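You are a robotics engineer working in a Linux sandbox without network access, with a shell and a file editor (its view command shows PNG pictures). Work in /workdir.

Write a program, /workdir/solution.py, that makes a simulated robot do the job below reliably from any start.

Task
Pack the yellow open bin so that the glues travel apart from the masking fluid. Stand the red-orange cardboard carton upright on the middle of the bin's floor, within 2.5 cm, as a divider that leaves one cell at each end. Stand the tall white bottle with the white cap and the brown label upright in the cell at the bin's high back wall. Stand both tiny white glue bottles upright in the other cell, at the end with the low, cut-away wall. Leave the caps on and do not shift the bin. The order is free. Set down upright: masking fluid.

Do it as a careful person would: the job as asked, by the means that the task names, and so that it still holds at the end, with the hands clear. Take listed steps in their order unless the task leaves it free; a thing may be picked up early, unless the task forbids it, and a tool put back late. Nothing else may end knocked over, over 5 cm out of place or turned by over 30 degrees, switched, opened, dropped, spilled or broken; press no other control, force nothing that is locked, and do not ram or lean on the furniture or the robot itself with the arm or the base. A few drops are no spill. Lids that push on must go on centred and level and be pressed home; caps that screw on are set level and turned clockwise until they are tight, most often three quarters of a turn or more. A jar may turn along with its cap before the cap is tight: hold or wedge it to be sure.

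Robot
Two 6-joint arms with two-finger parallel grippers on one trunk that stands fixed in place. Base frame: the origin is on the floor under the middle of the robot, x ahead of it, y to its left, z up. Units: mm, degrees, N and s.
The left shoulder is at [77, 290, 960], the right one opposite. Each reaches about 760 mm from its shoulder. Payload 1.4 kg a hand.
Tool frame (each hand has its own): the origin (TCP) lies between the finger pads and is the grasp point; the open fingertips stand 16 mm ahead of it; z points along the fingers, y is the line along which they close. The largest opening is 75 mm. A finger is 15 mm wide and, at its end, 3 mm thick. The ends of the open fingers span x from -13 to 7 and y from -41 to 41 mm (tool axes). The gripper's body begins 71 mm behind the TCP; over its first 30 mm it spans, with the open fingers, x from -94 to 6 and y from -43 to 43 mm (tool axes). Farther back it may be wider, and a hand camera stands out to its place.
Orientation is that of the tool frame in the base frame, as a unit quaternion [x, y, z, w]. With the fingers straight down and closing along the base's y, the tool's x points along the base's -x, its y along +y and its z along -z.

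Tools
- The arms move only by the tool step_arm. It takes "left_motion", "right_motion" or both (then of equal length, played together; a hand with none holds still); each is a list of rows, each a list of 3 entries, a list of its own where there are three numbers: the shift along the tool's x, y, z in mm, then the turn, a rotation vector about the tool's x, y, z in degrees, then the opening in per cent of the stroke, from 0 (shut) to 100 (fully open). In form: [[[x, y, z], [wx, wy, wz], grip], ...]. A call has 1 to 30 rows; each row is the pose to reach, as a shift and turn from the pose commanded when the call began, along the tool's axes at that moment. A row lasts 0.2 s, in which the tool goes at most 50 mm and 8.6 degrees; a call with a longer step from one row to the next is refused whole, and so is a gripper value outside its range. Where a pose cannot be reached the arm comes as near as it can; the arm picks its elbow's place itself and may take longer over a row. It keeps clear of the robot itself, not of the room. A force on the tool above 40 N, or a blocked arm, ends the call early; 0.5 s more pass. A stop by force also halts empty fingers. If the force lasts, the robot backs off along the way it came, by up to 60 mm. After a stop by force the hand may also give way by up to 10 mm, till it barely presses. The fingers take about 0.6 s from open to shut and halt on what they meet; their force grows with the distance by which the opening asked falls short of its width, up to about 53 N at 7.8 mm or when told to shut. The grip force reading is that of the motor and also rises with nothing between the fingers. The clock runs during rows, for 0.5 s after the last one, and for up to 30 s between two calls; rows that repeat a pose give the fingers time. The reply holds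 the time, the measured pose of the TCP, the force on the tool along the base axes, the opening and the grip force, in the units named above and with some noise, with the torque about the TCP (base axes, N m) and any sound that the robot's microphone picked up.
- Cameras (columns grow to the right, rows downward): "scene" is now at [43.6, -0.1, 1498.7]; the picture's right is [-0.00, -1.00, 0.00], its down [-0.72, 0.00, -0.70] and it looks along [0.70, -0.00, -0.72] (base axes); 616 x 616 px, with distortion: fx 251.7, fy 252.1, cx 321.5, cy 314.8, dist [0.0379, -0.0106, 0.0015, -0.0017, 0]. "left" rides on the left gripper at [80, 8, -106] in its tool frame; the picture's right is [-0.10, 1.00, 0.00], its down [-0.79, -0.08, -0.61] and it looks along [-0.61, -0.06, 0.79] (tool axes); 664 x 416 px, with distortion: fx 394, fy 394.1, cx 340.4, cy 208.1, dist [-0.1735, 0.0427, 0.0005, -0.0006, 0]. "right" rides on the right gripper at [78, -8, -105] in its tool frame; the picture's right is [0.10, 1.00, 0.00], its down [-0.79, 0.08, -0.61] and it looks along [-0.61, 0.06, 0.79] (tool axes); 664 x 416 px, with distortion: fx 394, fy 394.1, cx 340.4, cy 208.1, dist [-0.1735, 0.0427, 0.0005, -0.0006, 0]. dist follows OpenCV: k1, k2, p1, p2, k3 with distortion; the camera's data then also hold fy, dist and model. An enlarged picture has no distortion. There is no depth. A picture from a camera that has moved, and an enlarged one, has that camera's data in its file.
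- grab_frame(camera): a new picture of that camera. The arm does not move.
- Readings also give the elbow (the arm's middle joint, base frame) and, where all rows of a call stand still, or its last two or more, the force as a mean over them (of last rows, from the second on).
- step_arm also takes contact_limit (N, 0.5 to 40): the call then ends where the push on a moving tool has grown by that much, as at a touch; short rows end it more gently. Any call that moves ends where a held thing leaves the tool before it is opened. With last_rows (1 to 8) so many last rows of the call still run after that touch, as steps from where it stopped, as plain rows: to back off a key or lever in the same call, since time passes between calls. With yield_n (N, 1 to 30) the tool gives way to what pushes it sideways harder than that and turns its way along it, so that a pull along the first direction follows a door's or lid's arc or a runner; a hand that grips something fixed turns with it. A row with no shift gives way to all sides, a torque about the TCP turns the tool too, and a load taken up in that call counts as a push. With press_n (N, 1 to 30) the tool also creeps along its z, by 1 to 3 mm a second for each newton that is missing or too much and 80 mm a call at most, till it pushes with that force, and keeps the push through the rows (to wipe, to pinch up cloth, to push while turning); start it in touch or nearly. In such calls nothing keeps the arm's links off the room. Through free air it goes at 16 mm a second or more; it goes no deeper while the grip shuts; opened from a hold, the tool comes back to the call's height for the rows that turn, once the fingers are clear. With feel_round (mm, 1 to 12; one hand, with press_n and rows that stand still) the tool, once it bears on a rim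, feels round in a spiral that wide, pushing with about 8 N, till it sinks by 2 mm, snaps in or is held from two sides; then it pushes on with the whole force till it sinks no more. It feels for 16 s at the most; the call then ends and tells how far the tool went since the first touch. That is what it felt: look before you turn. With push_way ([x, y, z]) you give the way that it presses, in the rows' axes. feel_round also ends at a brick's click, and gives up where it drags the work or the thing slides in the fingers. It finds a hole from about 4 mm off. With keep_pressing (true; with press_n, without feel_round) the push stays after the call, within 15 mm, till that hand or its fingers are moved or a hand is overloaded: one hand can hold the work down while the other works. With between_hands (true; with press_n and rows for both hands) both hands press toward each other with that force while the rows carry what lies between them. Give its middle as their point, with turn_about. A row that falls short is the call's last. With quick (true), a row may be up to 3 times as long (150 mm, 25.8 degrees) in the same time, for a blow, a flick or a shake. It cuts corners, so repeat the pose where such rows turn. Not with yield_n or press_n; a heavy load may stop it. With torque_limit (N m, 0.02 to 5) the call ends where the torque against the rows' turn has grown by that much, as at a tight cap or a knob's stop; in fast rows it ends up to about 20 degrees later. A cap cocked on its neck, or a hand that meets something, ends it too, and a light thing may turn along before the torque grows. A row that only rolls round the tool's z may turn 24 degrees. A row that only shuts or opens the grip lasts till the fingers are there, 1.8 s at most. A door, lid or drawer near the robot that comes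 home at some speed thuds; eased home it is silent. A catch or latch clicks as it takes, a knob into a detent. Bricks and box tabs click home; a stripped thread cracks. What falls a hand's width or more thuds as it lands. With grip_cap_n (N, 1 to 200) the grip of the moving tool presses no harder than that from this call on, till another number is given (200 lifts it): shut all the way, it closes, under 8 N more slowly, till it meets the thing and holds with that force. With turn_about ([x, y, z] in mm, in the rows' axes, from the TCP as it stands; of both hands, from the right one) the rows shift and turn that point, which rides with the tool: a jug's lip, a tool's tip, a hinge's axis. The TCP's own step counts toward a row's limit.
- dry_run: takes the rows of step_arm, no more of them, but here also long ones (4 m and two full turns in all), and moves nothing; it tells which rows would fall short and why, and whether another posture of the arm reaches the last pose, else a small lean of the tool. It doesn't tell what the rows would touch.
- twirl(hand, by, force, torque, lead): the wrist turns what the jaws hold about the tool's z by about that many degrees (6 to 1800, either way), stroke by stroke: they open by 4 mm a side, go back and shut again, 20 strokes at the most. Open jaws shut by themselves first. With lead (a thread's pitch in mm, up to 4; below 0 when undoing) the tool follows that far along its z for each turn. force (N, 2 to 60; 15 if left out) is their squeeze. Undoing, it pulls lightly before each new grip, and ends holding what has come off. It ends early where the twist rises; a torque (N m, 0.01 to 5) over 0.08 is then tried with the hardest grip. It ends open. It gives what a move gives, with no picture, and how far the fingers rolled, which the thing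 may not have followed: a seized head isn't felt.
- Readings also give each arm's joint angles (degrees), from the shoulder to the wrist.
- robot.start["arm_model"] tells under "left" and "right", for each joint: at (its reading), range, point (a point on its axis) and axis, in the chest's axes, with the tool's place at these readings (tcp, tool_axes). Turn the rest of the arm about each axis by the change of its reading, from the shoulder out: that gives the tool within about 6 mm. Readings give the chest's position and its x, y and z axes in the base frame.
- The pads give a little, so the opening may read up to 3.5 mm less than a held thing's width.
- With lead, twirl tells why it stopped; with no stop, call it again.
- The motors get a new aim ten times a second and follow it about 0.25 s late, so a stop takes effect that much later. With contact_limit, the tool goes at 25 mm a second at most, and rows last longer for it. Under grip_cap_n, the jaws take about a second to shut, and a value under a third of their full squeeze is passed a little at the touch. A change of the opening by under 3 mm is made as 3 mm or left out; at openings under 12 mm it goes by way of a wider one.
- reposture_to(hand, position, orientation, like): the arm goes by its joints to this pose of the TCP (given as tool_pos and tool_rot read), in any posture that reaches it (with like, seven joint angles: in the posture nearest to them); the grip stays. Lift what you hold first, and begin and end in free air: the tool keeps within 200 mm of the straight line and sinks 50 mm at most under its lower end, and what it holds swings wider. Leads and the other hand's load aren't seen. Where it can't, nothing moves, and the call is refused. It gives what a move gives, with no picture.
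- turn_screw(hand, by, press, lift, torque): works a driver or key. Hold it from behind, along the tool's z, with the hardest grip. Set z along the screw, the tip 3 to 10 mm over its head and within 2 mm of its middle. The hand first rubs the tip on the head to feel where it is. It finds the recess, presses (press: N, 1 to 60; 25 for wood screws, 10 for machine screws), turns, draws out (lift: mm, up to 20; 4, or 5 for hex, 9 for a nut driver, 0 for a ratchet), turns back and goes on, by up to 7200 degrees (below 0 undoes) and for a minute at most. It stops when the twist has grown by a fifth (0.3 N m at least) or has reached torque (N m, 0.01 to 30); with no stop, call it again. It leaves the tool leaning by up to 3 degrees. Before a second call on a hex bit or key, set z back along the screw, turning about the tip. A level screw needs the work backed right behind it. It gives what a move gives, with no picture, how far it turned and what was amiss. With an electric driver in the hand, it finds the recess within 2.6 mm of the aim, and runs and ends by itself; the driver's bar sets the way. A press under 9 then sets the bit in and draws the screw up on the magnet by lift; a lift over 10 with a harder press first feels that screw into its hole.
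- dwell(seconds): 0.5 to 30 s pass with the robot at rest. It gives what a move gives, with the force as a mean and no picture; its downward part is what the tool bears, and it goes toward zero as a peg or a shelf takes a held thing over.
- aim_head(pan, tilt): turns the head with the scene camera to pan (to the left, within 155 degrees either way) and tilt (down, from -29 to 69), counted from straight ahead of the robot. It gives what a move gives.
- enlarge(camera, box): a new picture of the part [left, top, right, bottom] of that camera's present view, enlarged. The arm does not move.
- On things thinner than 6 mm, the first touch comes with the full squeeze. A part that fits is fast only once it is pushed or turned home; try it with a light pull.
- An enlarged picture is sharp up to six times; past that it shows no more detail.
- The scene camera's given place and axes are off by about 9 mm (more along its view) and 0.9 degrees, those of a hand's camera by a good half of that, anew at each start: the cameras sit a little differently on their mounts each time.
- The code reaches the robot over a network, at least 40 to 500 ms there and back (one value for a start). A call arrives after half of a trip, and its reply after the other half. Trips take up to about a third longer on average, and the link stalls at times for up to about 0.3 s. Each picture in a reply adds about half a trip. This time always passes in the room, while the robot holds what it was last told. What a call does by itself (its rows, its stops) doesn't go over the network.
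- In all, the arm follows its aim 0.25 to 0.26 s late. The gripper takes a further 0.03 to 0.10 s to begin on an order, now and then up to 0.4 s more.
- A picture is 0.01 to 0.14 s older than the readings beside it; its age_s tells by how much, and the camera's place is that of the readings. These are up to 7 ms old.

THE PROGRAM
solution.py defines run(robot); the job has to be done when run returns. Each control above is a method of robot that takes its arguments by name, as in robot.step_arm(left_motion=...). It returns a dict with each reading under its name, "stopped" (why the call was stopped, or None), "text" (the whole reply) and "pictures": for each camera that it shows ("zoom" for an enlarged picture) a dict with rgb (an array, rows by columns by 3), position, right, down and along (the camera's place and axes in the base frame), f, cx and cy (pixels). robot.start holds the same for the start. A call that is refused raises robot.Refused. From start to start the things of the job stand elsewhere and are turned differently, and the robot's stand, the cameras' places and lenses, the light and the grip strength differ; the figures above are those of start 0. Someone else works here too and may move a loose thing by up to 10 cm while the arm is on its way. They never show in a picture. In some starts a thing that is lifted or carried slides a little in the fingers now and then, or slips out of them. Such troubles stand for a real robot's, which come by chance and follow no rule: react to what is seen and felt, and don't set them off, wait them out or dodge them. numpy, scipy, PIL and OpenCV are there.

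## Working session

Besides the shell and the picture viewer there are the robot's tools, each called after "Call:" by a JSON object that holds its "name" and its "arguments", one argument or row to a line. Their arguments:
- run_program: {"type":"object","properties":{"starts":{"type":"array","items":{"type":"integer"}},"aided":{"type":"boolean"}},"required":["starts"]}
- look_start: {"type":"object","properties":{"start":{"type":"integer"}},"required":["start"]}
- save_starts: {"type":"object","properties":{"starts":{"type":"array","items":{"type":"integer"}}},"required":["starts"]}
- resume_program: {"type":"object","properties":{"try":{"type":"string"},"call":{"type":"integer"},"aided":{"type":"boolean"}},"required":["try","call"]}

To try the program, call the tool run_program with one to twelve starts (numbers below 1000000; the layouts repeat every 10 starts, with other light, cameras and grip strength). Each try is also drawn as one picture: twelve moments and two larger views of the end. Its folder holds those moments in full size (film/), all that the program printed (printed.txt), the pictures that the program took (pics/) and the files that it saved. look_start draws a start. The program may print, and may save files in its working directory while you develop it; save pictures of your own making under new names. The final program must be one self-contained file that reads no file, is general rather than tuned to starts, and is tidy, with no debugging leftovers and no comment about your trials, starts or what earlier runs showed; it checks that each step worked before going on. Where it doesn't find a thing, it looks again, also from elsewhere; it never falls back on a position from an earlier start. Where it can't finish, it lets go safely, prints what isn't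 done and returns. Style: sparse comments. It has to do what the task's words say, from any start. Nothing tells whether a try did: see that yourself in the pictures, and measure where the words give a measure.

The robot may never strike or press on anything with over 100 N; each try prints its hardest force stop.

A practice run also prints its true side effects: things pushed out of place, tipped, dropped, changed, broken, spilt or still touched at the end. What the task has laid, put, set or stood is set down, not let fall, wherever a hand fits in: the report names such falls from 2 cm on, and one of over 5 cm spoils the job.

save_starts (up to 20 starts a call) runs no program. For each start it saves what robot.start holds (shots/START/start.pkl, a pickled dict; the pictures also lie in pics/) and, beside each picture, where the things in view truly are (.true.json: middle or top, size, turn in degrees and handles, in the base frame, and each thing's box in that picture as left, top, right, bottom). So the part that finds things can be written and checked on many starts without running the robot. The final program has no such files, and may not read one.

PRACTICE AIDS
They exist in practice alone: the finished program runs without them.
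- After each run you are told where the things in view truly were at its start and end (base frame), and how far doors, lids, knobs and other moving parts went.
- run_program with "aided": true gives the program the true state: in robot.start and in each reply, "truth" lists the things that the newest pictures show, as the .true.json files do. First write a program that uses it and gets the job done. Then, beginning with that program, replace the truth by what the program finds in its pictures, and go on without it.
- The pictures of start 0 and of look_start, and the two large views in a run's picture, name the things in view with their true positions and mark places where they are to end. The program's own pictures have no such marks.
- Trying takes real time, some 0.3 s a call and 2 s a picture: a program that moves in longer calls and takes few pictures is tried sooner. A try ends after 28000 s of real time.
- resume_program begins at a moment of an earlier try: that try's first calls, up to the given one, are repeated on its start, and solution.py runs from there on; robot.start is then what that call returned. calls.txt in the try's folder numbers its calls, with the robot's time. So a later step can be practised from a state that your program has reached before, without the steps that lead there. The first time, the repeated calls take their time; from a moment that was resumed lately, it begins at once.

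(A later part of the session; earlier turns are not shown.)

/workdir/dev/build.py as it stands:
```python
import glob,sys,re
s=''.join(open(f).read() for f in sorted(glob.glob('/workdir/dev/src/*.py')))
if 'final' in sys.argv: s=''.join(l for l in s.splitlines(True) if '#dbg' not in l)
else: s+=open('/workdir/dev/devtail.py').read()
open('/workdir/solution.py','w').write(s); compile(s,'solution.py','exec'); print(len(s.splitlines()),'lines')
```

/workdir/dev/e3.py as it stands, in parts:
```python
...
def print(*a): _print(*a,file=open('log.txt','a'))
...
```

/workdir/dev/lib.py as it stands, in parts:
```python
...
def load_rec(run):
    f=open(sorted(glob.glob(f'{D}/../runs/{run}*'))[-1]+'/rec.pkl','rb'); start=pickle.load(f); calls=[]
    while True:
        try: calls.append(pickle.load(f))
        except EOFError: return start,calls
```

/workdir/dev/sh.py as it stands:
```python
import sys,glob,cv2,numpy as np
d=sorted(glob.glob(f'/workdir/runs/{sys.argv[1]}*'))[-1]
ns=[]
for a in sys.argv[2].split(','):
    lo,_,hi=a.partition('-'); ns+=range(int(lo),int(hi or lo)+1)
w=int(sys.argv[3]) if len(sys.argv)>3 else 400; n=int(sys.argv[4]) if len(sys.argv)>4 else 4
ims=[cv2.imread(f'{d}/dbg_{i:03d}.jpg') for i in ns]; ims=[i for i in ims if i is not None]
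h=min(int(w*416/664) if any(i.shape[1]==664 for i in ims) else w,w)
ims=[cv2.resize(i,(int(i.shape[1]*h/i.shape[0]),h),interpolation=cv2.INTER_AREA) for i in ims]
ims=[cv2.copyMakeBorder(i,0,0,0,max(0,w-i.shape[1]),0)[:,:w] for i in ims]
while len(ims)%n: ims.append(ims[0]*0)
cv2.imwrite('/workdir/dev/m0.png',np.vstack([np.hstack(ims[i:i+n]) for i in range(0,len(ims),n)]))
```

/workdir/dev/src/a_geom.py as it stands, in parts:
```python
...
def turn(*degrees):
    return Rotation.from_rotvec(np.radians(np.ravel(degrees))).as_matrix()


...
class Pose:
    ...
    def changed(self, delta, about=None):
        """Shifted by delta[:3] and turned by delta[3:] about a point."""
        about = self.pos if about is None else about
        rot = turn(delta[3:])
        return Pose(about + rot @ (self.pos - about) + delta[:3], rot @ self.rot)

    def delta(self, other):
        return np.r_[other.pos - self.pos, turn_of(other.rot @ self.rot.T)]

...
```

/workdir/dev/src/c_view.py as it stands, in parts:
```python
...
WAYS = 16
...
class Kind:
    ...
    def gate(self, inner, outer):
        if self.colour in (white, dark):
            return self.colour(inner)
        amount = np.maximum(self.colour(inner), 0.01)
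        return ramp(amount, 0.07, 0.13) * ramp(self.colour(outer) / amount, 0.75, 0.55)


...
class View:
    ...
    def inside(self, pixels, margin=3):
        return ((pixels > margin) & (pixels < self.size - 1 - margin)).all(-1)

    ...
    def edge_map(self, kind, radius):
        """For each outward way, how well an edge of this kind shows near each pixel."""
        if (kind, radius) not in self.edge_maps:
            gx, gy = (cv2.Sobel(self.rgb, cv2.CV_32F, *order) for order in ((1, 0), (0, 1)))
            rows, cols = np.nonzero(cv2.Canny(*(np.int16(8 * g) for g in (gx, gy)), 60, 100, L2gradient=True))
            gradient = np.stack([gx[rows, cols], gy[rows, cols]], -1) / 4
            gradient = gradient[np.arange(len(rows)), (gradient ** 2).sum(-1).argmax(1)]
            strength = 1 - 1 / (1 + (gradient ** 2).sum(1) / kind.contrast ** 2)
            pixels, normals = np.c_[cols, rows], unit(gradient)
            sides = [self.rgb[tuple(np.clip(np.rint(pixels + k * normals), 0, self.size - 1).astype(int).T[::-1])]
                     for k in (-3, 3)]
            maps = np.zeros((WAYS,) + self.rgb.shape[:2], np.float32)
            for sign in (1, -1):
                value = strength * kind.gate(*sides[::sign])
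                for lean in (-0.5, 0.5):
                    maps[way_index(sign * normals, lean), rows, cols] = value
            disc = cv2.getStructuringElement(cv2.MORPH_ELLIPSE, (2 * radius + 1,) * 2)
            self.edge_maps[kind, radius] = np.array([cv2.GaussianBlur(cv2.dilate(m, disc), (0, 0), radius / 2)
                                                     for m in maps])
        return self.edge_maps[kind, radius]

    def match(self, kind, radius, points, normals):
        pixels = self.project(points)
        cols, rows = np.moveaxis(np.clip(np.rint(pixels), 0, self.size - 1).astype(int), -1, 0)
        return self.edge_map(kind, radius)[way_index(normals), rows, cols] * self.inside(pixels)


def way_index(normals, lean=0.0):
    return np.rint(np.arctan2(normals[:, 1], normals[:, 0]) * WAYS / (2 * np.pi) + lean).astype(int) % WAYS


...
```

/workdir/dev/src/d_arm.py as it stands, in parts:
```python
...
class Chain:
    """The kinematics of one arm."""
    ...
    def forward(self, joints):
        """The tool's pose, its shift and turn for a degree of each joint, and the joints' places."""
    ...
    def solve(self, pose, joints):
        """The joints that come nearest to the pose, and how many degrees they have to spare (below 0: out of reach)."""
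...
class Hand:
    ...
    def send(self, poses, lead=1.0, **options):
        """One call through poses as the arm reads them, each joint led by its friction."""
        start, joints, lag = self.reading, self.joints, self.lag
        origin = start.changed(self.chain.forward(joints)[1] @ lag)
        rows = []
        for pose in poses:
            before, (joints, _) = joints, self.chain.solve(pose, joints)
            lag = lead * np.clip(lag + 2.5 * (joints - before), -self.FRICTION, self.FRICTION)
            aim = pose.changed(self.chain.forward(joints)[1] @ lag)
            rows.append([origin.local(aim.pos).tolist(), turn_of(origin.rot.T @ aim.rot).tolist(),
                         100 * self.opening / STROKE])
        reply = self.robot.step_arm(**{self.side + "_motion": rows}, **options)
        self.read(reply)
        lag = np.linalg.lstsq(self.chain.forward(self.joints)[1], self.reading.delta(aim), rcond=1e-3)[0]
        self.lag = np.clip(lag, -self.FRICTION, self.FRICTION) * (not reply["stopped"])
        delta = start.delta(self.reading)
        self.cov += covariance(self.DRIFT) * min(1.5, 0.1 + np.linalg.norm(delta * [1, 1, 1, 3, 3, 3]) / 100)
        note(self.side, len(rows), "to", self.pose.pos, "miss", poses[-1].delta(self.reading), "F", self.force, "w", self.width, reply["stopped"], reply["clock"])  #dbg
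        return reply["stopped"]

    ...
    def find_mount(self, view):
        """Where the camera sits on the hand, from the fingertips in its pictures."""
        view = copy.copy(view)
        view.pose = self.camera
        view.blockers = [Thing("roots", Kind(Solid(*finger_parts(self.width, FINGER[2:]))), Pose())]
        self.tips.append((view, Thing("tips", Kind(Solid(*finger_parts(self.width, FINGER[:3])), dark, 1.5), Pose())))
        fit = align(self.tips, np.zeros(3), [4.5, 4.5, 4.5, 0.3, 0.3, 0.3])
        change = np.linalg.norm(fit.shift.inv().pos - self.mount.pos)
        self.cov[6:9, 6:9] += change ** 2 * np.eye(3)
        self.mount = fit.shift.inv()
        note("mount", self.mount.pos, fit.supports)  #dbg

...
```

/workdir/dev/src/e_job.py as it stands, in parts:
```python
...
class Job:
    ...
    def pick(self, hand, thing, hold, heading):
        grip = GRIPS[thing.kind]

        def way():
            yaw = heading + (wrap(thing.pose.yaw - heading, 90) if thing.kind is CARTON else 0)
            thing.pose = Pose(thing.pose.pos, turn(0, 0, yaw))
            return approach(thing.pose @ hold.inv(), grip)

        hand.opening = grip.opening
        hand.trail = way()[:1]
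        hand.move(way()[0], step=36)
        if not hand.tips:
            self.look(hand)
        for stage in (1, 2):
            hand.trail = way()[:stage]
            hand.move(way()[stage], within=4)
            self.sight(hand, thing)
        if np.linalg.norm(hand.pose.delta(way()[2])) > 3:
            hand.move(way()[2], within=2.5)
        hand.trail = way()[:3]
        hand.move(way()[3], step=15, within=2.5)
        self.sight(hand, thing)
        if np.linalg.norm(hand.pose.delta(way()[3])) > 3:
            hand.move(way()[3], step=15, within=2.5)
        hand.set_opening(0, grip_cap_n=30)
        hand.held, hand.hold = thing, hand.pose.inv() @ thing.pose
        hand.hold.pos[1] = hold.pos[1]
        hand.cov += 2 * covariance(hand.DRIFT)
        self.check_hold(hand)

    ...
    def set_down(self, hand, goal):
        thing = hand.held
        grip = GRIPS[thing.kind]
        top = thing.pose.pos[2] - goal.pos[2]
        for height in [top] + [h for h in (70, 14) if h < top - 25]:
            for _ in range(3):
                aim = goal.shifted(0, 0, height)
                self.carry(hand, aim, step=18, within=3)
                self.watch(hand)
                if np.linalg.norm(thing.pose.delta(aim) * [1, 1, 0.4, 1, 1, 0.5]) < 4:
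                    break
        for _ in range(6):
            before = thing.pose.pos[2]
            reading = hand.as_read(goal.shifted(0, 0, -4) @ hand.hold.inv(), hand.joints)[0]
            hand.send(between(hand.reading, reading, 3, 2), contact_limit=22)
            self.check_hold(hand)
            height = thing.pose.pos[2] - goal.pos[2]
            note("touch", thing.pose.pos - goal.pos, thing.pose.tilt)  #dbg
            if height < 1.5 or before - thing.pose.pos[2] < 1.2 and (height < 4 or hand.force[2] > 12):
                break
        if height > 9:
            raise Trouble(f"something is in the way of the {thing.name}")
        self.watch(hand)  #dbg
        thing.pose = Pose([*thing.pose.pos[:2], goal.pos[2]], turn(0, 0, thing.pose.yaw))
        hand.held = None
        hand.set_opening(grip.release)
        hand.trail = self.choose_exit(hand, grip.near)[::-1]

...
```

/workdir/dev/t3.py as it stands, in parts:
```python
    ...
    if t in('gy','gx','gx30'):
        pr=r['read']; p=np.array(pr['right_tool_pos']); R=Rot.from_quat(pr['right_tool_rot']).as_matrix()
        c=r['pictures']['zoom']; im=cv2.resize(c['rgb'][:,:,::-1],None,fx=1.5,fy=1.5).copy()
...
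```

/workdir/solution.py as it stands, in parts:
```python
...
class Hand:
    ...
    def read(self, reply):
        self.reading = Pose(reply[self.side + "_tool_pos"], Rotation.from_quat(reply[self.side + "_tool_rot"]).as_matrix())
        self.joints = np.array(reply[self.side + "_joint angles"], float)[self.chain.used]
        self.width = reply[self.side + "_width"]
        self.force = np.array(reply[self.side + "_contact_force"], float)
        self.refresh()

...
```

```bash
cd /workdir; for r in 009_start1 009_start2 010_start5 010_start6 010_start10; do echo == $r; awk '/w 5[3-6]\.[0-9] /{if(n++<6)print} /^(watch|held|touch)/{if(n>0)print}' runs/$r/log.txt | cut -c1-125 | head -24; done; cd dev; python sh.py 010_start4 53-60 400 4
```

```text
== 009_start1
right 2 to [ 550.8 -261.7  878.7] miss [ 1.1  0.4 -0.1 -0.1  0.  -0.1] F [0.5, 0.1, 1.0] w 55.3 None 161.8
right 4 to [ 534.1 -265.   881.5] miss [-16.7  -1.6 -31.9  -0.6   5.9   0.2] F [-0.8  0.9 -7.3] w 54.7 None 163.2
watch [ 0.7 -0.5 -0.8  1.4 -3.3 -0.1] [0.47, 0.78] [81 81] [0.6, 0.18, 0.37, 0.14, 0.42, 0.94]
held [ 525.3 -263.3  741.5] 2.57 grip at [  0.9   0.6 139.4]
right 20 to [ 427.7 -124.7 1025.6] miss [-3.5 -4.9 -3.6 -2.4 -1.2 -1.1] F [-5.9 -0.5 -8.3] w 54.7 None 169.3
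right 2 to [ 431.3 -119.  1025.3] miss [0.13, 0.9, -0.3, -0.36, -0.34, -0.07] F [-5.1 -0.6 -5.1] w 54.7 None 170.3
watch [-0.3  1.4  4.1 -0.6 -0.4  0.1] [0.49, 0.7] [ 77 165] [0.14, 0.11, 0.29, 0.1, 0.17, 0.92]
held [ 433.  -121.4  890.2] 1.2 grip at [ -0.3   0.  135.3]
right 6 to [ 437.1 -116.   952.7] miss [ 5.7  5.2  3.8  0.2 -0.5  0.4] F [-2.4  0.2 -2.3] w 54.7 None 173.9
right 1 to [ 431.6 -120.1  945.1] miss [ 0.2  1.2 -3.9  0.   0.4  0.3] F [ 4.8  0.3 -5.2] w 54.7 None 174.7
watch [-0.1 -0.   2.1  0.1 -0.3 -0.1] [0.47, 0.54] [ 77 168] [0.13, 0.12, 0.31, 0.13, 0.18, 0.94]
held [ 429.3 -120.2  811. ] 0.67 grip at [ -0.2  -0.1 133.2]
watch [-0.3 -0.6 -3.2  0.4  0.5  0. ] [0.25, 0.5] [ 54 143] [0.21, 0.18, 0.31, 0.22, 0.31, 0.97]
held [ 429.7 -122.1  753.8] 0.98 grip at [  0.4  -0.2 136.4]
touch [3.4 1.9 1.2] 0.37
watch [ 0.9 -1.2 -3.3 -0.2  1.5 -0. ] [0.25, 0.48] [ 49 143] [0.26, 0.19, 0.24, 0.23, 0.33, 0.98]
held [ 434.2 -122.   743.1] 1.22 grip at [  1.4   1.1 139.7]
== 009_start2
right 2 to [ 531.7 -152.5  877.9] miss [0.89, 0.4, 0.18, -0.08, -0.09, 0.1] F [-4.9  0.   0.6] w 55.2 None 209.4
right 4 to [ 517.  -156.3  880.1] miss [-16.8  -3.9 -30.3  -1.6   5.6  -0.1] F [-1.7  1.  -8.2] w 55.2 None 211.1
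watch [0.27, -0.4, -0.74, -0.07, -0.03, 0.1] [0.57, 0.44] [62 22] [0.74, 0.5, 0.42, 0.56, 0.79, 0.98]
held [ 500.2 -162.3  741.7] 5.94 grip at [  3.    0.2 138.6]
right 18 to [ 402.1 -118.8 1026.3] miss [-0.5 -7.5 -1.5 -2.3 -2.5 -0.5] F [-5.5 -0.4 -7.3] w 55.2 None 217.7
right 2 to [ 403.6 -110.1 1026.6] miss [ 1.3  1.1  1.5 -0.5 -0.3  0.3] F [ 2.1 -1.7 -2.8] w 55.2 None 219.1
watch [ 0.3  0.   8.2  4.4  0.4 -0.1] [0.45, 0.69] [ 68 173] [0.18, 0.12, 0.35, 0.12, 0.22, 0.93]
held [ 405.5 -102.7  897.1] 4.28 grip at [  2.3   0.5 130.5]
right 3 to [ 398.5 -108.2 1013.9] miss [-3.3  3.5 -2.8  0.3  0.7  0.7] F [-4.6  0.6 -6. ] w 55.2 None 222.3
right 1 to [ 401.2 -110.1 1014.6] miss [-0.7  1.6 -2.2 -0.1  0.3 -0. ] F [ 0.   0.2 -6.5] w 55.2 None 223.3
watch [-0.6  1.1  0.2 -0.  -0.2 -0. ] [0.48, 0.71] [ 70 173] [0.19, 0.12, 0.42, 0.11, 0.22, 0.95]
held [ 403.6 -113.9  889.2] 0.82 grip at [  1.2  -0.1 130.4]
watch [ 0.4 -1.2 -1.6 -1.  -0.2 -0. ] [0.41, 0.5] [ 76 171] [0.14, 0.14, 0.37, 0.15, 0.2, 0.97]
held [ 400.3 -116.3  810.8] 0.44 grip at [  2.4   0.3 131.9]
watch [ 0.8  0.9 -6.1  0.5  1.1  0.1] [0.25, 0.47] [ 55 161] [0.23, 0.23, 0.27, 0.24, 0.29, 0.98]
held [ 403.  -114.4  749.8] 1.86 grip at [  1.6   1.3 138.1]
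touch [ 0.1  2.6 -0.3] 0.75
watch [0.36, -0.66, -0.42, -0.18, -0.16, 0.04] [0.22, 0.49] [ 50 158] [0.33, 0.23, 0.29, 0.25, 0.36, 0.98]
held [ 404.3 -113.8  743.6] 0.57 grip at [  2.3   1.6 138.5]
== 010_start5
right 2 to [ 608.5 -224.4  879.9] miss [ 0.9  0.   1.5 -0.1 -0.3 -0.1] F [-1.5 -0.9  1. ] w 55.6 None 258.0
right 4 to [ 595.5 -228.6  883.6] miss [-12.9  -2.4 -31.8  -0.9   5.6  -0.3] F [-0.2  1.1 -6.9] w 55.4 None 259.9
watch [ 1.2 -0.8  1.2  1.6  1.2 -0.1] [0.46, 0.76] [83 79] [0.72, 0.22, 0.38, 0.18, 0.5, 0.96]
held [ 580.  -227.7  745.3] 6.83 grip at [ -1.3   0.9 138.6]
right 20 to [ 479.2  -82.8 1020.4] miss [-4.  -4.7 -7.5 -2.1 -0.1 -1.4] F [-5.8 -2.  -6.4] w 55.6 None 268.1
right 2 to [ 482.4  -77.8 1020.1] miss [-1.1  0.3  0.3 -0.6 -0.2  0. ] F [-2.8 -1.4 -3.1] w 55.6 None 270.1
watch [-0.7  1.9  1.   1.1 -1.7  0. ] [0.58, 0.68] [ 82 172] [0.14, 0.13, 0.21, 0.11, 0.17, 0.94]
held [487.4 -75.2 882. ] 1.98 grip at [ -3.1  -0.2 137.6]
right 1 to [ 485.1  -76.7 1020.5] miss [ 0.8  3.3  1.7  0.4 -0.3  0.6] F [-6.6 -0.4 -7.1] w 55.6 None 273.9
right 1 to [ 485.3  -77.7 1021.2] miss [ 1.   2.3  2.4  0.3 -0.3  0.5] F [ 4.3  1.1 -4. ] w 55.6 None 275.2
watch [-0.6  1.7  0.4  0.1 -0.8 -0. ] [0.5, 0.64] [ 83 175] [0.14, 0.12, 0.21, 0.1, 0.17, 0.94]
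held [484.5 -75.3 879.2] 0.64 grip at [ -4.6  -1.2 137.2]
watch [0.56, -0.84, -0.09, 0.01, 0.23, -0.12] [0.51, 0.44] [ 82 169] [0.16, 0.15, 0.22, 0.16, 0.18, 0.96]
held [484.2 -78.3 808.7] 0.56 grip at [ -3.9  -0.4 137.3]
watch [ 0.2 -2.9 -1.4 -0.1  1.3  0. ] [0.39, 0.45] [ 63 148] [0.18, 0.2, 0.23, 0.25, 0.28, 0.97]
held [483.2 -78.5 757. ] 1.42 grip at [ -1.1   0.4 138.7]
touch [4.  4.  0.4] 0.54
watch [-0.25, -0.06, -0.19, -0.09, 0.04, 0.03] [0.49, 0.48] [ 47 146] [0.26, 0.22, 0.22, 0.27, 0.36, 0.98]
held [488.1 -74.7 744.8] 0.49 grip at [ -1.    0.2 138.9]
== 010_start6
right 2 to [ 542.  -135.4  875.3] miss [0.43, 0.05, -0.03, -0.12, 0.1, 0.04] F [ 1.3  0.5 -2.1] w 54.9 None 259.1
right 4 to [ 526.4 -140.6  879.1] miss [-15.   -5.8 -31.5  -2.1   5.4  -0.2] F [-0.7 -0.6 -6.7] w 54.6 None 261.2
watch [-0.19, 0.56, -0.42, -0.13, 0.9, 0.27] [0.7, 0.86] [79 70] [0.67, 0.29, 0.39, 0.2, 0.5, 0.93]
held [ 509.3 -147.   742.7] 6.88 grip at [  0.4  -0.2 135.7]
right 17 to [ 446.4  -32.3 1020. ] miss [-3.1 -7.1 -5.2 -1.2  0.1 -1.1] F [-4.3 -0.1 -4.5] w 54.6 None 268.7
right 1 to [ 447.6  -25.9 1017.8] miss [-2.  -0.6 -1.8 -0.8  0.4  0. ] F [-1.7 -1.3 -5.2] w 54.6 None 270.6
right 1 to [ 451.8  -25.2 1021.5] miss [ 2.1  0.2  2.   0.1 -0.5 -0.4] F [-5.3 -1.  -5.2] w 54.6 None 271.8
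watch [ 0.5  2.2 -5.1  1.5  0.4  0.2] [0.58, 0.59] [ 81 159] [0.13, 0.11, 0.22, 0.11, 0.18, 0.97]
held [451.3 -20.  880.8] 1.48 grip at [ -1.8  -0.3 140.8]
right 1 to [ 448.3  -26.2 1025.4] miss [-1.   1.2  0.7  0.2 -0.4  0.4] F [-2.7 -0.6 -7.7] w 54.6 None 276.1
watch [0.56, -0.62, 0.03, 0.05, 0.38, 0.22] [0.49, 0.63] [ 81 160] [0.13, 0.11, 0.22, 0.1, 0.19, 0.96]
held [447.8 -25.6 884.5] 0.03 grip at [ -1.3   0.4 140.8]
watch [-0.42, -0.15, -0.47, -0.11, -0.67, 0.15] [0.57, 0.42] [ 80 157] [0.12, 0.14, 0.22, 0.15, 0.18, 0.97]
held [449.2 -25.1 810.4] 0.43 grip at [ -1.1   0.  141.2]
watch [ 0.3 -0.9 -0.1 -0.3  1.4  0. ] [0.41, 0.42] [ 64 138] [0.16, 0.18, 0.23, 0.24, 0.28, 0.97]
held [446.8 -27.7 758.2] 0.74 grip at [ -0.3   0.5 141.3]
touch [ 3.3  0.7 -0.6] 0.42
watch [-0.21, -0.36, -0.31, 0.06, 0.49, 0.03] [0.38, 0.42] [ 50 135] [0.22, 0.21, 0.24, 0.29, 0.37, 0.97]
held [452.4 -27.1 744. ] 0.2 grip at [  0.1   0.4 141.6]
== 010_start10
right 2 to [ 535.8 -225.   880.4] miss [ 2.6  0.7  2.7 -0.2 -0.8 -0.1] F [ 4.6 -1.6 -0.2] w 55.3 None 243.0
right 4 to [ 517.4 -224.5  885.2] miss [-18.6  -0.2 -29.6  -0.7   5.9   0.1] F [-0.7 -0.2 -7.3] w 55.2 None 244.8
watch [ 0.   0.7  0.2  1.1 -2.5 -0.1] [0.46, 0.76] [82 81] [0.56, 0.29, 0.36, 0.21, 0.39, 0.98]
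held [ 504.1 -225.5  744. ] 3.6 grip at [  3.8   0.  140.2]
right 17 to [ 439.4 -113.4 1027.4] miss [-2.3 -4.  -2.7 -2.3 -1.7 -1. ] F [-4.7 -1.1 -6.4] w 54.3 None 252.0
right 2 to [ 441.9 -107.5 1029. ] miss [ 0.2  1.9  1.6 -0.3 -0.6  0.3] F [-8.7  0.4 -8.3] w 54.3 None 253.3
watch [-0.  -1.6 -0.9  0.5  0.6  0.1] [0.43, 0.57] [ 79 160] [0.17, 0.14, 0.23, 0.13, 0.21, 0.97]
held [ 441.6 -113.3  887.6] 0.06 grip at [  5.4   0.4 141.1]
right 6 to [ 445.1 -102.7  958.3] miss [3.4 5.1 3.5 0.5 0.  0.4] F [ 2.3 -2.  -1.3] w 54.3 None 258.3
right 1 to [ 441.2 -105.1  950.5] miss [-0.5  2.6 -4.3 -0.1  0.6  0.1] F [ 7.7 -0.2 -3.6] w 54.3 None 259.5
watch [-0.6  0.2  2.1 -0.1 -0.3 -0.1] [0.37, 0.46] [ 79 160] [0.18, 0.17, 0.31, 0.2, 0.21, 0.97]
held [ 442.1 -111.8  815. ] 0.53 grip at [  5.3  -0.2 139. ]
watch [-0.2 -1.7 -0.6 -0.1 -0.1  0. ] [0.3, 0.42] [ 60 142] [0.21, 0.22, 0.37, 0.29, 0.34, 0.98]
held [ 441.6 -110.7  757.5] 0.44 grip at [  5.3  -0.2 139. ]
touch [3.1 5.2 2. ] 0.78
touch [4.5 8.1 1.8] 1.75
watch [ 0.3 -1.6 -2.9 -1.5  2.2 -0.2] [0.33, 0.43] [ 50 140] [0.24, 0.24, 0.26, 0.32, 0.38, 0.98]
held [ 440.6 -110.8  743.4] 1.43 grip at [  6.8   0.6 142. ]
```

View /workdir/dev/m0.png

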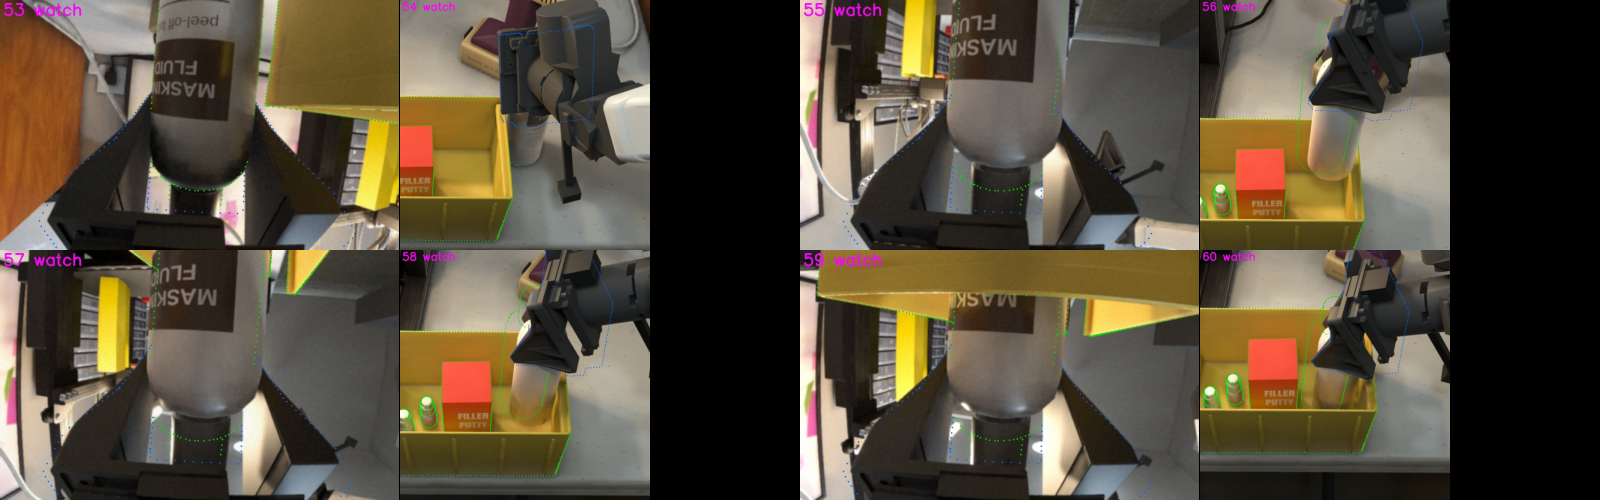

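```bash
cd /workdir/dev; cat > replay.py <<'E'
"""replay.py RUN [solution file]: feed recorded replies to a program"""
import sys,pickle,glob,resource,os,time
d=sorted(glob.glob(f'/workdir/runs/{sys.argv[1]}*'))[-1]
src=sys.argv[2] if len(sys.argv)>2 else d+'/solution.py'
os.makedirs('/tmp/rp',exist_ok=True); os.chdir('/tmp/rp')
for f in glob.glob('dbg_*'): os.remove(f)
class R:
    class Refused(Exception): pass
    def __init__(s):
        s.f=open(d+'/rec.pkl','rb'); s.start=pickle.load(s.f)
    def __getattr__(s,name):
        def call(**kw):
            n,k,out=pickle.load(s.f)
            assert n==name,(n,name)
            return out
        return call
g={}; exec(compile(open(src).read(),src,'exec'),g); t=time.time(); g['run'](R())
print('rss MB',resource.getrusage(resource.RUSAGE_SELF).ru_maxrss/1024,'time',time.time()-t)
E
python replay.py 010_start10; ps aux --sort=-rss | head -5 | cut -c1-200; ls -la --time-style=full-iso ../runs/010_start*/log.txt ../runs/010_start*/solution.py | awk '{print $7,$9}'
```

```text
the bin is packed
rss MB 889.25 time 44.18219876289368
USER       PID %CPU %MEM    VSZ   RSS TTY      STAT START   TIME COMMAND
root         1  0.4  0.3  65516 13356 ?        S<Ll 06:07   0:35 /process_api --firecracker-init --addr 0.0.0.0:2024 --max-ws-buffer-size 32768 --block-local-connections --log-vsock-port 5002 --contro
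agent    12683  0.0  0.1   7112  4180 ?        R    08:18   0:00 ps aux --sort=-rss
agent    12685  0.0  0.0   7696  3368 ?        S    08:18   0:00 cut -c1-200
08:11:39.301703321 ../runs/010_start10/log.txt
07:49:19.368996041 ../runs/010_start10/solution.py
08:05:34.533719703 ../runs/010_start3/log.txt
07:50:38.664312086 ../runs/010_start3/solution.py
08:14:57.701694411 ../runs/010_start4/log.txt
07:50:42.385200247 ../runs/010_start4/solution.py
08:12:53.889699972 ../runs/010_start5/log.txt
07:49:16.773355730 ../runs/010_start5/solution.py
08:12:41.635240301 ../runs/010_start6/log.txt
07:50:48.428881860 ../runs/010_start6/solution.py
08:05:34.529719703 ../runs/010_start7/log.txt
07:50:48.732664787 ../runs/010_start7/solution.py
07:58:53.861737696 ../runs/010_start8/log.txt
07:49:19.587765602 ../runs/010_start8/solution.py
07:56:07.293745177 ../runs/010_start9/log.txt
07:49:19.443236940 ../runs/010_start9/solution.py
```

```bash
cd /workdir/dev; python - <<'E'
p='src/c_view.py'; s=open(p).read()
s=s.replace("maps = np.zeros((WAYS,) + self.rgb.shape[:2], np.float32)","maps = np.zeros((WAYS,) + self.rgb.shape[:2], np.uint8)")
s=s.replace("value = strength * kind.gate(*sides[::sign])","value = 255 * strength * kind.gate(*sides[::sign])")
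s=s.replace("[way_index(normals), rows, cols] * self.inside(pixels)","[way_index(normals), rows, cols] * self.inside(pixels) / 255")
open(p,'w').write(s)
p='src/d_arm.py'; s=open(p).read()
s=s.replace("        view.pose = self.camera\n","        view.pose, view.edge_maps = self.camera, {}\n")
open(p,'w').write(s)
E
python build.py; python replay.py 010_start10 /workdir/solution.py; python - <<'E'
import cv2,numpy as np
d='/workdir/runs/010_start4/'
a=[cv2.imread(d+f'dbg_{i:03d}.jpg') for i in (55,56)]
d='/workdir/runs/010_start10/'
import glob
n=len(glob.glob(d+'dbg*'))
b=[cv2.imread(d+f'dbg_{i:03d}.jpg') for i in (n-10,n-9)]
f=lambda r:np.hstack([cv2.resize(i,(int(i.shape[1]*480/i.shape[0]),480)) for i in r])
cv2.imwrite('m0.png',np.vstack([f(a),f(b)]))
E
```

```text
1184 lines
the bin is packed
rss MB 252.796875 time 36.17384099960327
```

View /workdir/dev/m0.png

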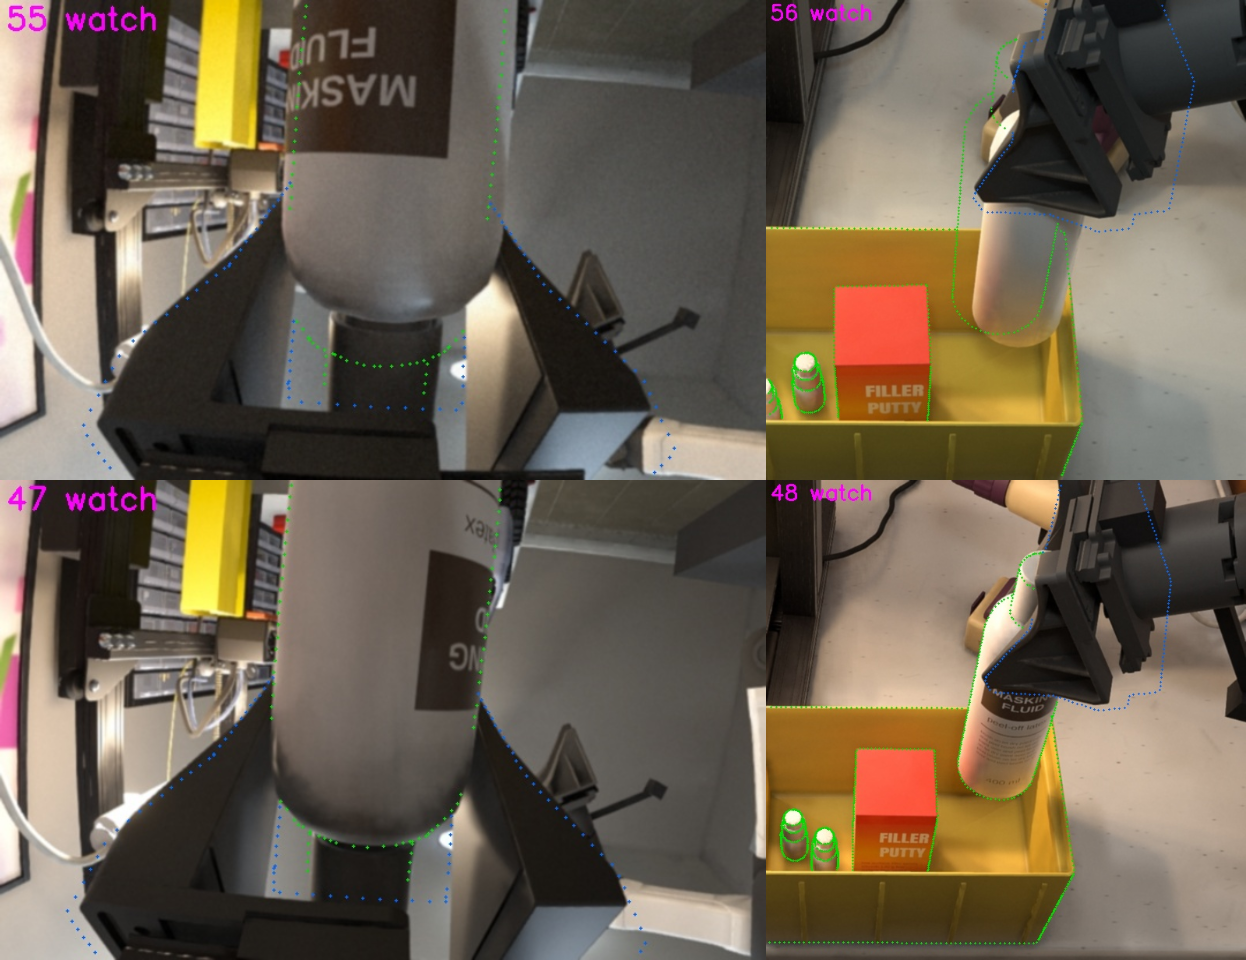

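```bash
cd /workdir/dev; cat > t18.py <<'E'
from lib import *
np.set_printoptions(precision=2,suppress=True,linewidth=200)
X=[];Y=[];K=[]
for run in ['009_start1','009_start2','010_start5','010_start6','010_start10','010_start4']:
    st,calls=load_rec(run); ch=Chain(st,'right')
    rd=lambda o:Pose(o['right_tool_pos'],Rotation.from_quat(o['right_tool_rot']).as_matrix())
    cmd=rd(st); prev=st; held=None
    for n,kw,o in calls:
        if n!='step_arm' or 'right_motion' not in kw: continue
        if 'grip_cap_n' in kw: cmd=rd(prev)
        r=kw['right_motion'][-1]; cmd=cmd@Pose(r[0],turn(r[1]))
        if o['stopped']: cmd=rd(o)
        q=np.array(o['right_joint angles'])[ch.used]; T,J,_=ch.forward(q)
        dq=ch.solve(T.changed(rd(o).delta(cmd)),q)[0]-q
        w=o['right_width']; prev=o
        if 52<w<60 and 'grip_cap_n' not in kw:
            kind='F' if w<57 else 'C'
            lever=np.degrees(J[2])/1000
            if run=='010_start5' or (run=='009_start1' and kind=='F'): print(run,kind,len(kw['right_motion']),'contact_limit' in kw,rd(o).delta(cmd).round(1),dq,lever,o['right_contact_force'])
            if 'contact_limit' not in kw and o['right_tool_pos'][2]>(900 if kind=='F' else 855): X.append(lever);Y.append(dq);K.append(kind)
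X,Y,K=map(np.array,(X,Y,K))
for k in 'FC':
    m=K==k; c=(X[m]*Y[m]).sum(0)/(X[m]**2+1e-6).sum(0); print(k,m.sum(),c,(Y[m]-c*X[m]).std(0),np.sqrt((X[m]**2).mean(0)))
E
python t18.py
```

```text
009_start1 F 4 False [21.4  2.1 37.5  0.1 -6.6 -0. ] [ 0.19 -1.53 -2.29 -2.79  0.4  -0.25] [ 0.   -0.47 -0.37 -0.18 -0.   -0.  ] [-0.8, 0.9, -7.3]
009_start1 F 20 False [10.1  9.4 19.4  2.3 -3.8  1.7] [ 0.35  0.33 -2.29 -2.21 -1.96 -0.09] [ 0.   -0.39 -0.36 -0.11 -0.08 -0.  ] [-5.9, -0.5, -8.3]
009_start1 F 2 False [11.   8.8 21.   2.7 -3.9  1.8] [ 0.1   0.51 -2.63 -2.21 -2.51 -0.04] [ 0.   -0.39 -0.36 -0.11 -0.08 -0.  ] [-5.1, -0.6, -5.1]
009_start1 F 6 False [ 8.8  7.2 12.8  2.4 -2.8  1.5] [ 0.02  0.42 -1.28 -2.47 -2.27  0.14] [ 0.   -0.4  -0.34 -0.11 -0.08 -0.  ] [-2.4, 0.2, -2.3]
009_start1 F 1 False [ 8.7  5.8 19.3  2.3 -3.7  1.2] [-0.08 -0.73 -1.17 -2.19 -2.07  0.02] [ 0.   -0.39 -0.34 -0.1  -0.09 -0.  ] [4.8, 0.3, -5.2]
009_start1 F 1 False [ 8.6  4.9 20.6  2.1 -3.8  0.8] [-0.06 -1.15 -1.03 -2.23 -1.57  0.41] [ 0.   -0.39 -0.34 -0.1  -0.09 -0.  ] [8.3, 0.9, -4.5]
009_start1 F 4 False [10.4  5.2 11.8  1.7 -3.   1.2] [-0.07  0.28 -1.43 -1.81 -1.67 -0.41] [ 0.   -0.4  -0.31 -0.1  -0.09 -0.  ] [1.6, -0.1, -2.0]
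009_start1 F 1 False [10.9  5.2 21.8  2.2 -4.   1.5] [-0.22 -1.02 -1.63 -1.26 -2.18 -0.57] [ 0.   -0.39 -0.31 -0.1  -0.09 -0.  ] [2.6, 1.4, -6.3]
009_start1 F 1 False [13.8  6.3 26.4  2.4 -4.7  1.7] [-0.18 -1.1  -2.41 -0.92 -2.33 -0.76] [ 0.   -0.39 -0.31 -0.1  -0.09 -0.  ] [-1.1, 0.6, -7.8]
009_start1 F 5 True [ 7.3  6.5  6.3  1.2 -2.7  1.3] [ 0.36  0.41 -0.55 -2.46 -1.09 -0.43] [ 0.   -0.4  -0.31 -0.11 -0.08 -0.  ] [0.2, 0.1, 1.0]
010_start5 C 4 False [ 9.8  2.9 11.6  0.2 -2.2  0. ] [ 0.21 -0.37 -1.31 -0.5   0.29 -0.02] [ 0.   -0.41 -0.34 -0.13  0.01  0.  ] [-1.7, -2.1, -4.2]
010_start5 C 16 False [ 5.8  3.8  1.4  0.6 -0.6 -0.2] [-0.1   1.02 -1.51 -0.31  0.06  0.09] [ 0.   -0.49 -0.36 -0.11  0.04  0.  ] [-6.7, -7.4, -4.2]
010_start5 C 1 False [ 6.4  2.4 -0.1  1.  -0.7 -0.3] [-0.38  0.55 -0.37 -1.31 -0.3   0.15] [ 0.   -0.49 -0.36 -0.11  0.04  0.  ] [2.9, 2.7, 0.0]
010_start5 C 6 False [ 3.9  1.7 -1.   0.4 -0.8 -0.3] [-0.04  0.42 -0.   -1.23  0.35  0.1 ] [ 0.   -0.5  -0.36 -0.11  0.04  0.  ] [0.5, 0.7, 1.4]
010_start5 C 1 False [ 4.8  2.7 11.3  1.2 -1.7 -0.3] [-0.02 -0.84 -0.38 -0.77  0.39  0.13] [ 0.   -0.49 -0.35 -0.11  0.04  0.  ] [2.9, 1.7, -2.7]
010_start5 C 2 False [ 6.2  4.4 16.2  1.6 -2.2 -0.4] [ 0.04 -1.   -0.9  -0.78  0.43  0.18] [ 0.   -0.49 -0.36 -0.11  0.04  0.  ] [-3.6, -3.4, -3.7]
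010_start5 C 1 False [ 6.   4.1 16.2  1.5 -2.2 -0.1] [-0.   -1.04 -0.84 -0.79  0.32 -0.08] [ 0.   -0.49 -0.36 -0.11  0.04  0.  ] [-0.6, -0.5, -2.5]
010_start5 C 4 False [ 3.6  3.5 -3.2  0.3 -0.8  0. ] [ 0.13  0.85 -0.13 -1.6   0.32 -0.12] [ 0.   -0.49 -0.34 -0.11  0.04  0.  ] [-1.2, -2.6, 0.4]
010_start5 C 1 False [ 2.9  4.1 -2.9  0.3 -0.7 -0.2] [ 0.25  0.94 -0.47 -1.08  0.46  0.28] [ 0.   -0.49 -0.34 -0.12  0.04  0.  ] [2.1, 0.5, 1.5]
010_start5 C 7 True [ 2.1  3.4 -8.8  0.2 -0.1 -0.1] [ 0.12  1.58 -0.39 -1.25  0.04  0.21] [ 0.   -0.5  -0.34 -0.11  0.04  0.  ] [-2.3, -1.7, 1.8]
010_start5 F 4 False [13.8  3.3 45.5  0.7 -7.1  0.5] [ 0.11 -3.1  -0.81 -3.25 -0.18 -0.57] [ 0.   -0.52 -0.4  -0.19 -0.   -0.  ] [-0.2, 1.1, -6.9]
010_start5 F 20 False [ 1.9  9.3 29.7  2.5 -5.5  2.2] [ 0.57 -1.75 -1.09 -2.75 -1.83 -0.5 ] [ 0.   -0.44 -0.38 -0.13 -0.07 -0.  ] [-5.8, -2.0, -6.4]
010_start5 F 2 False [ 3.1  9.  30.2  3.1 -5.4  2.2] [ 0.31 -1.47 -1.09 -3.53 -2.44  0.11] [ 0.   -0.44 -0.38 -0.13 -0.07 -0.  ] [-2.8, -1.4, -3.1]
010_start5 F 1 False [ 2.4  6.7 29.3  2.6 -5.3  1.9] [ 0.2  -1.81 -0.94 -2.78 -2.   -0.35] [ 0.   -0.44 -0.38 -0.12 -0.08 -0.  ] [-6.6, -0.4, -7.1]
010_start5 F 1 False [-0.6  3.3 31.7  2.5 -5.6  1.3] [ 0.01 -3.09  0.15 -2.94 -1.54 -0.2 ] [ 0.   -0.44 -0.38 -0.12 -0.08 -0.  ] [4.3, 1.1, -4.0]
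010_start5 F 1 False [ 0.5  2.6 33.   2.4 -5.7  1.1] [-0.07 -3.1  -0.16 -2.69 -1.41 -0.19] [ 0.   -0.44 -0.37 -0.12 -0.08 -0.  ] [6.6, 1.1, -3.1]
010_start5 F 5 False [ 3.2  5.2 22.4  2.5 -4.6  1.4] [ 0.05 -1.96  0.54 -3.69 -1.8  -0.03] [ 0.   -0.45 -0.36 -0.12 -0.08 -0.  ] [0.2, -0.3, -2.7]
010_start5 F 1 False [ 2.3  4.6 32.1  2.7 -5.4  1.4] [-0.02 -3.25  0.4  -3.15 -1.84  0.05] [ 0.   -0.44 -0.35 -0.12 -0.08 -0.  ] [7.9, 1.6, -3.4]
010_start5 F 1 False [ 3.7  4.4 37.3  2.8 -5.8  1.4] [-0.09 -3.41 -0.41 -2.55 -1.89 -0.01] [ 0.   -0.44 -0.36 -0.12 -0.08 -0.  ] [5.3, 1.2, -6.5]
010_start5 F 4 False [ 4.1  7.6 22.1  2.4 -4.5  1.8] [ 0.29 -1.71  0.16 -3.26 -1.83 -0.19] [ 0.   -0.44 -0.34 -0.12 -0.08 -0.  ] [1.2, -1.2, -2.0]
010_start5 F 6 True [ 3.3  7.  15.6  1.8 -4.   1.3] [ 0.43 -1.23  0.66 -3.7  -1.08 -0.13] [ 0.   -0.45 -0.33 -0.13 -0.08 -0.  ] [0.3, -0.7, 2.4]
F 44 [ 0.    2.94  3.47 23.09 26.02  1.25] [0.25 1.08 0.86 0.64 0.44 0.3 ] [0.   0.41 0.34 0.11 0.09 0.  ]
C 44 [  0.     0.84   0.83   8.68   7.34 -55.65] [0.34 0.95 0.65 0.55 0.42 0.3 ] [0.   0.46 0.34 0.09 0.04 0.  ]
```

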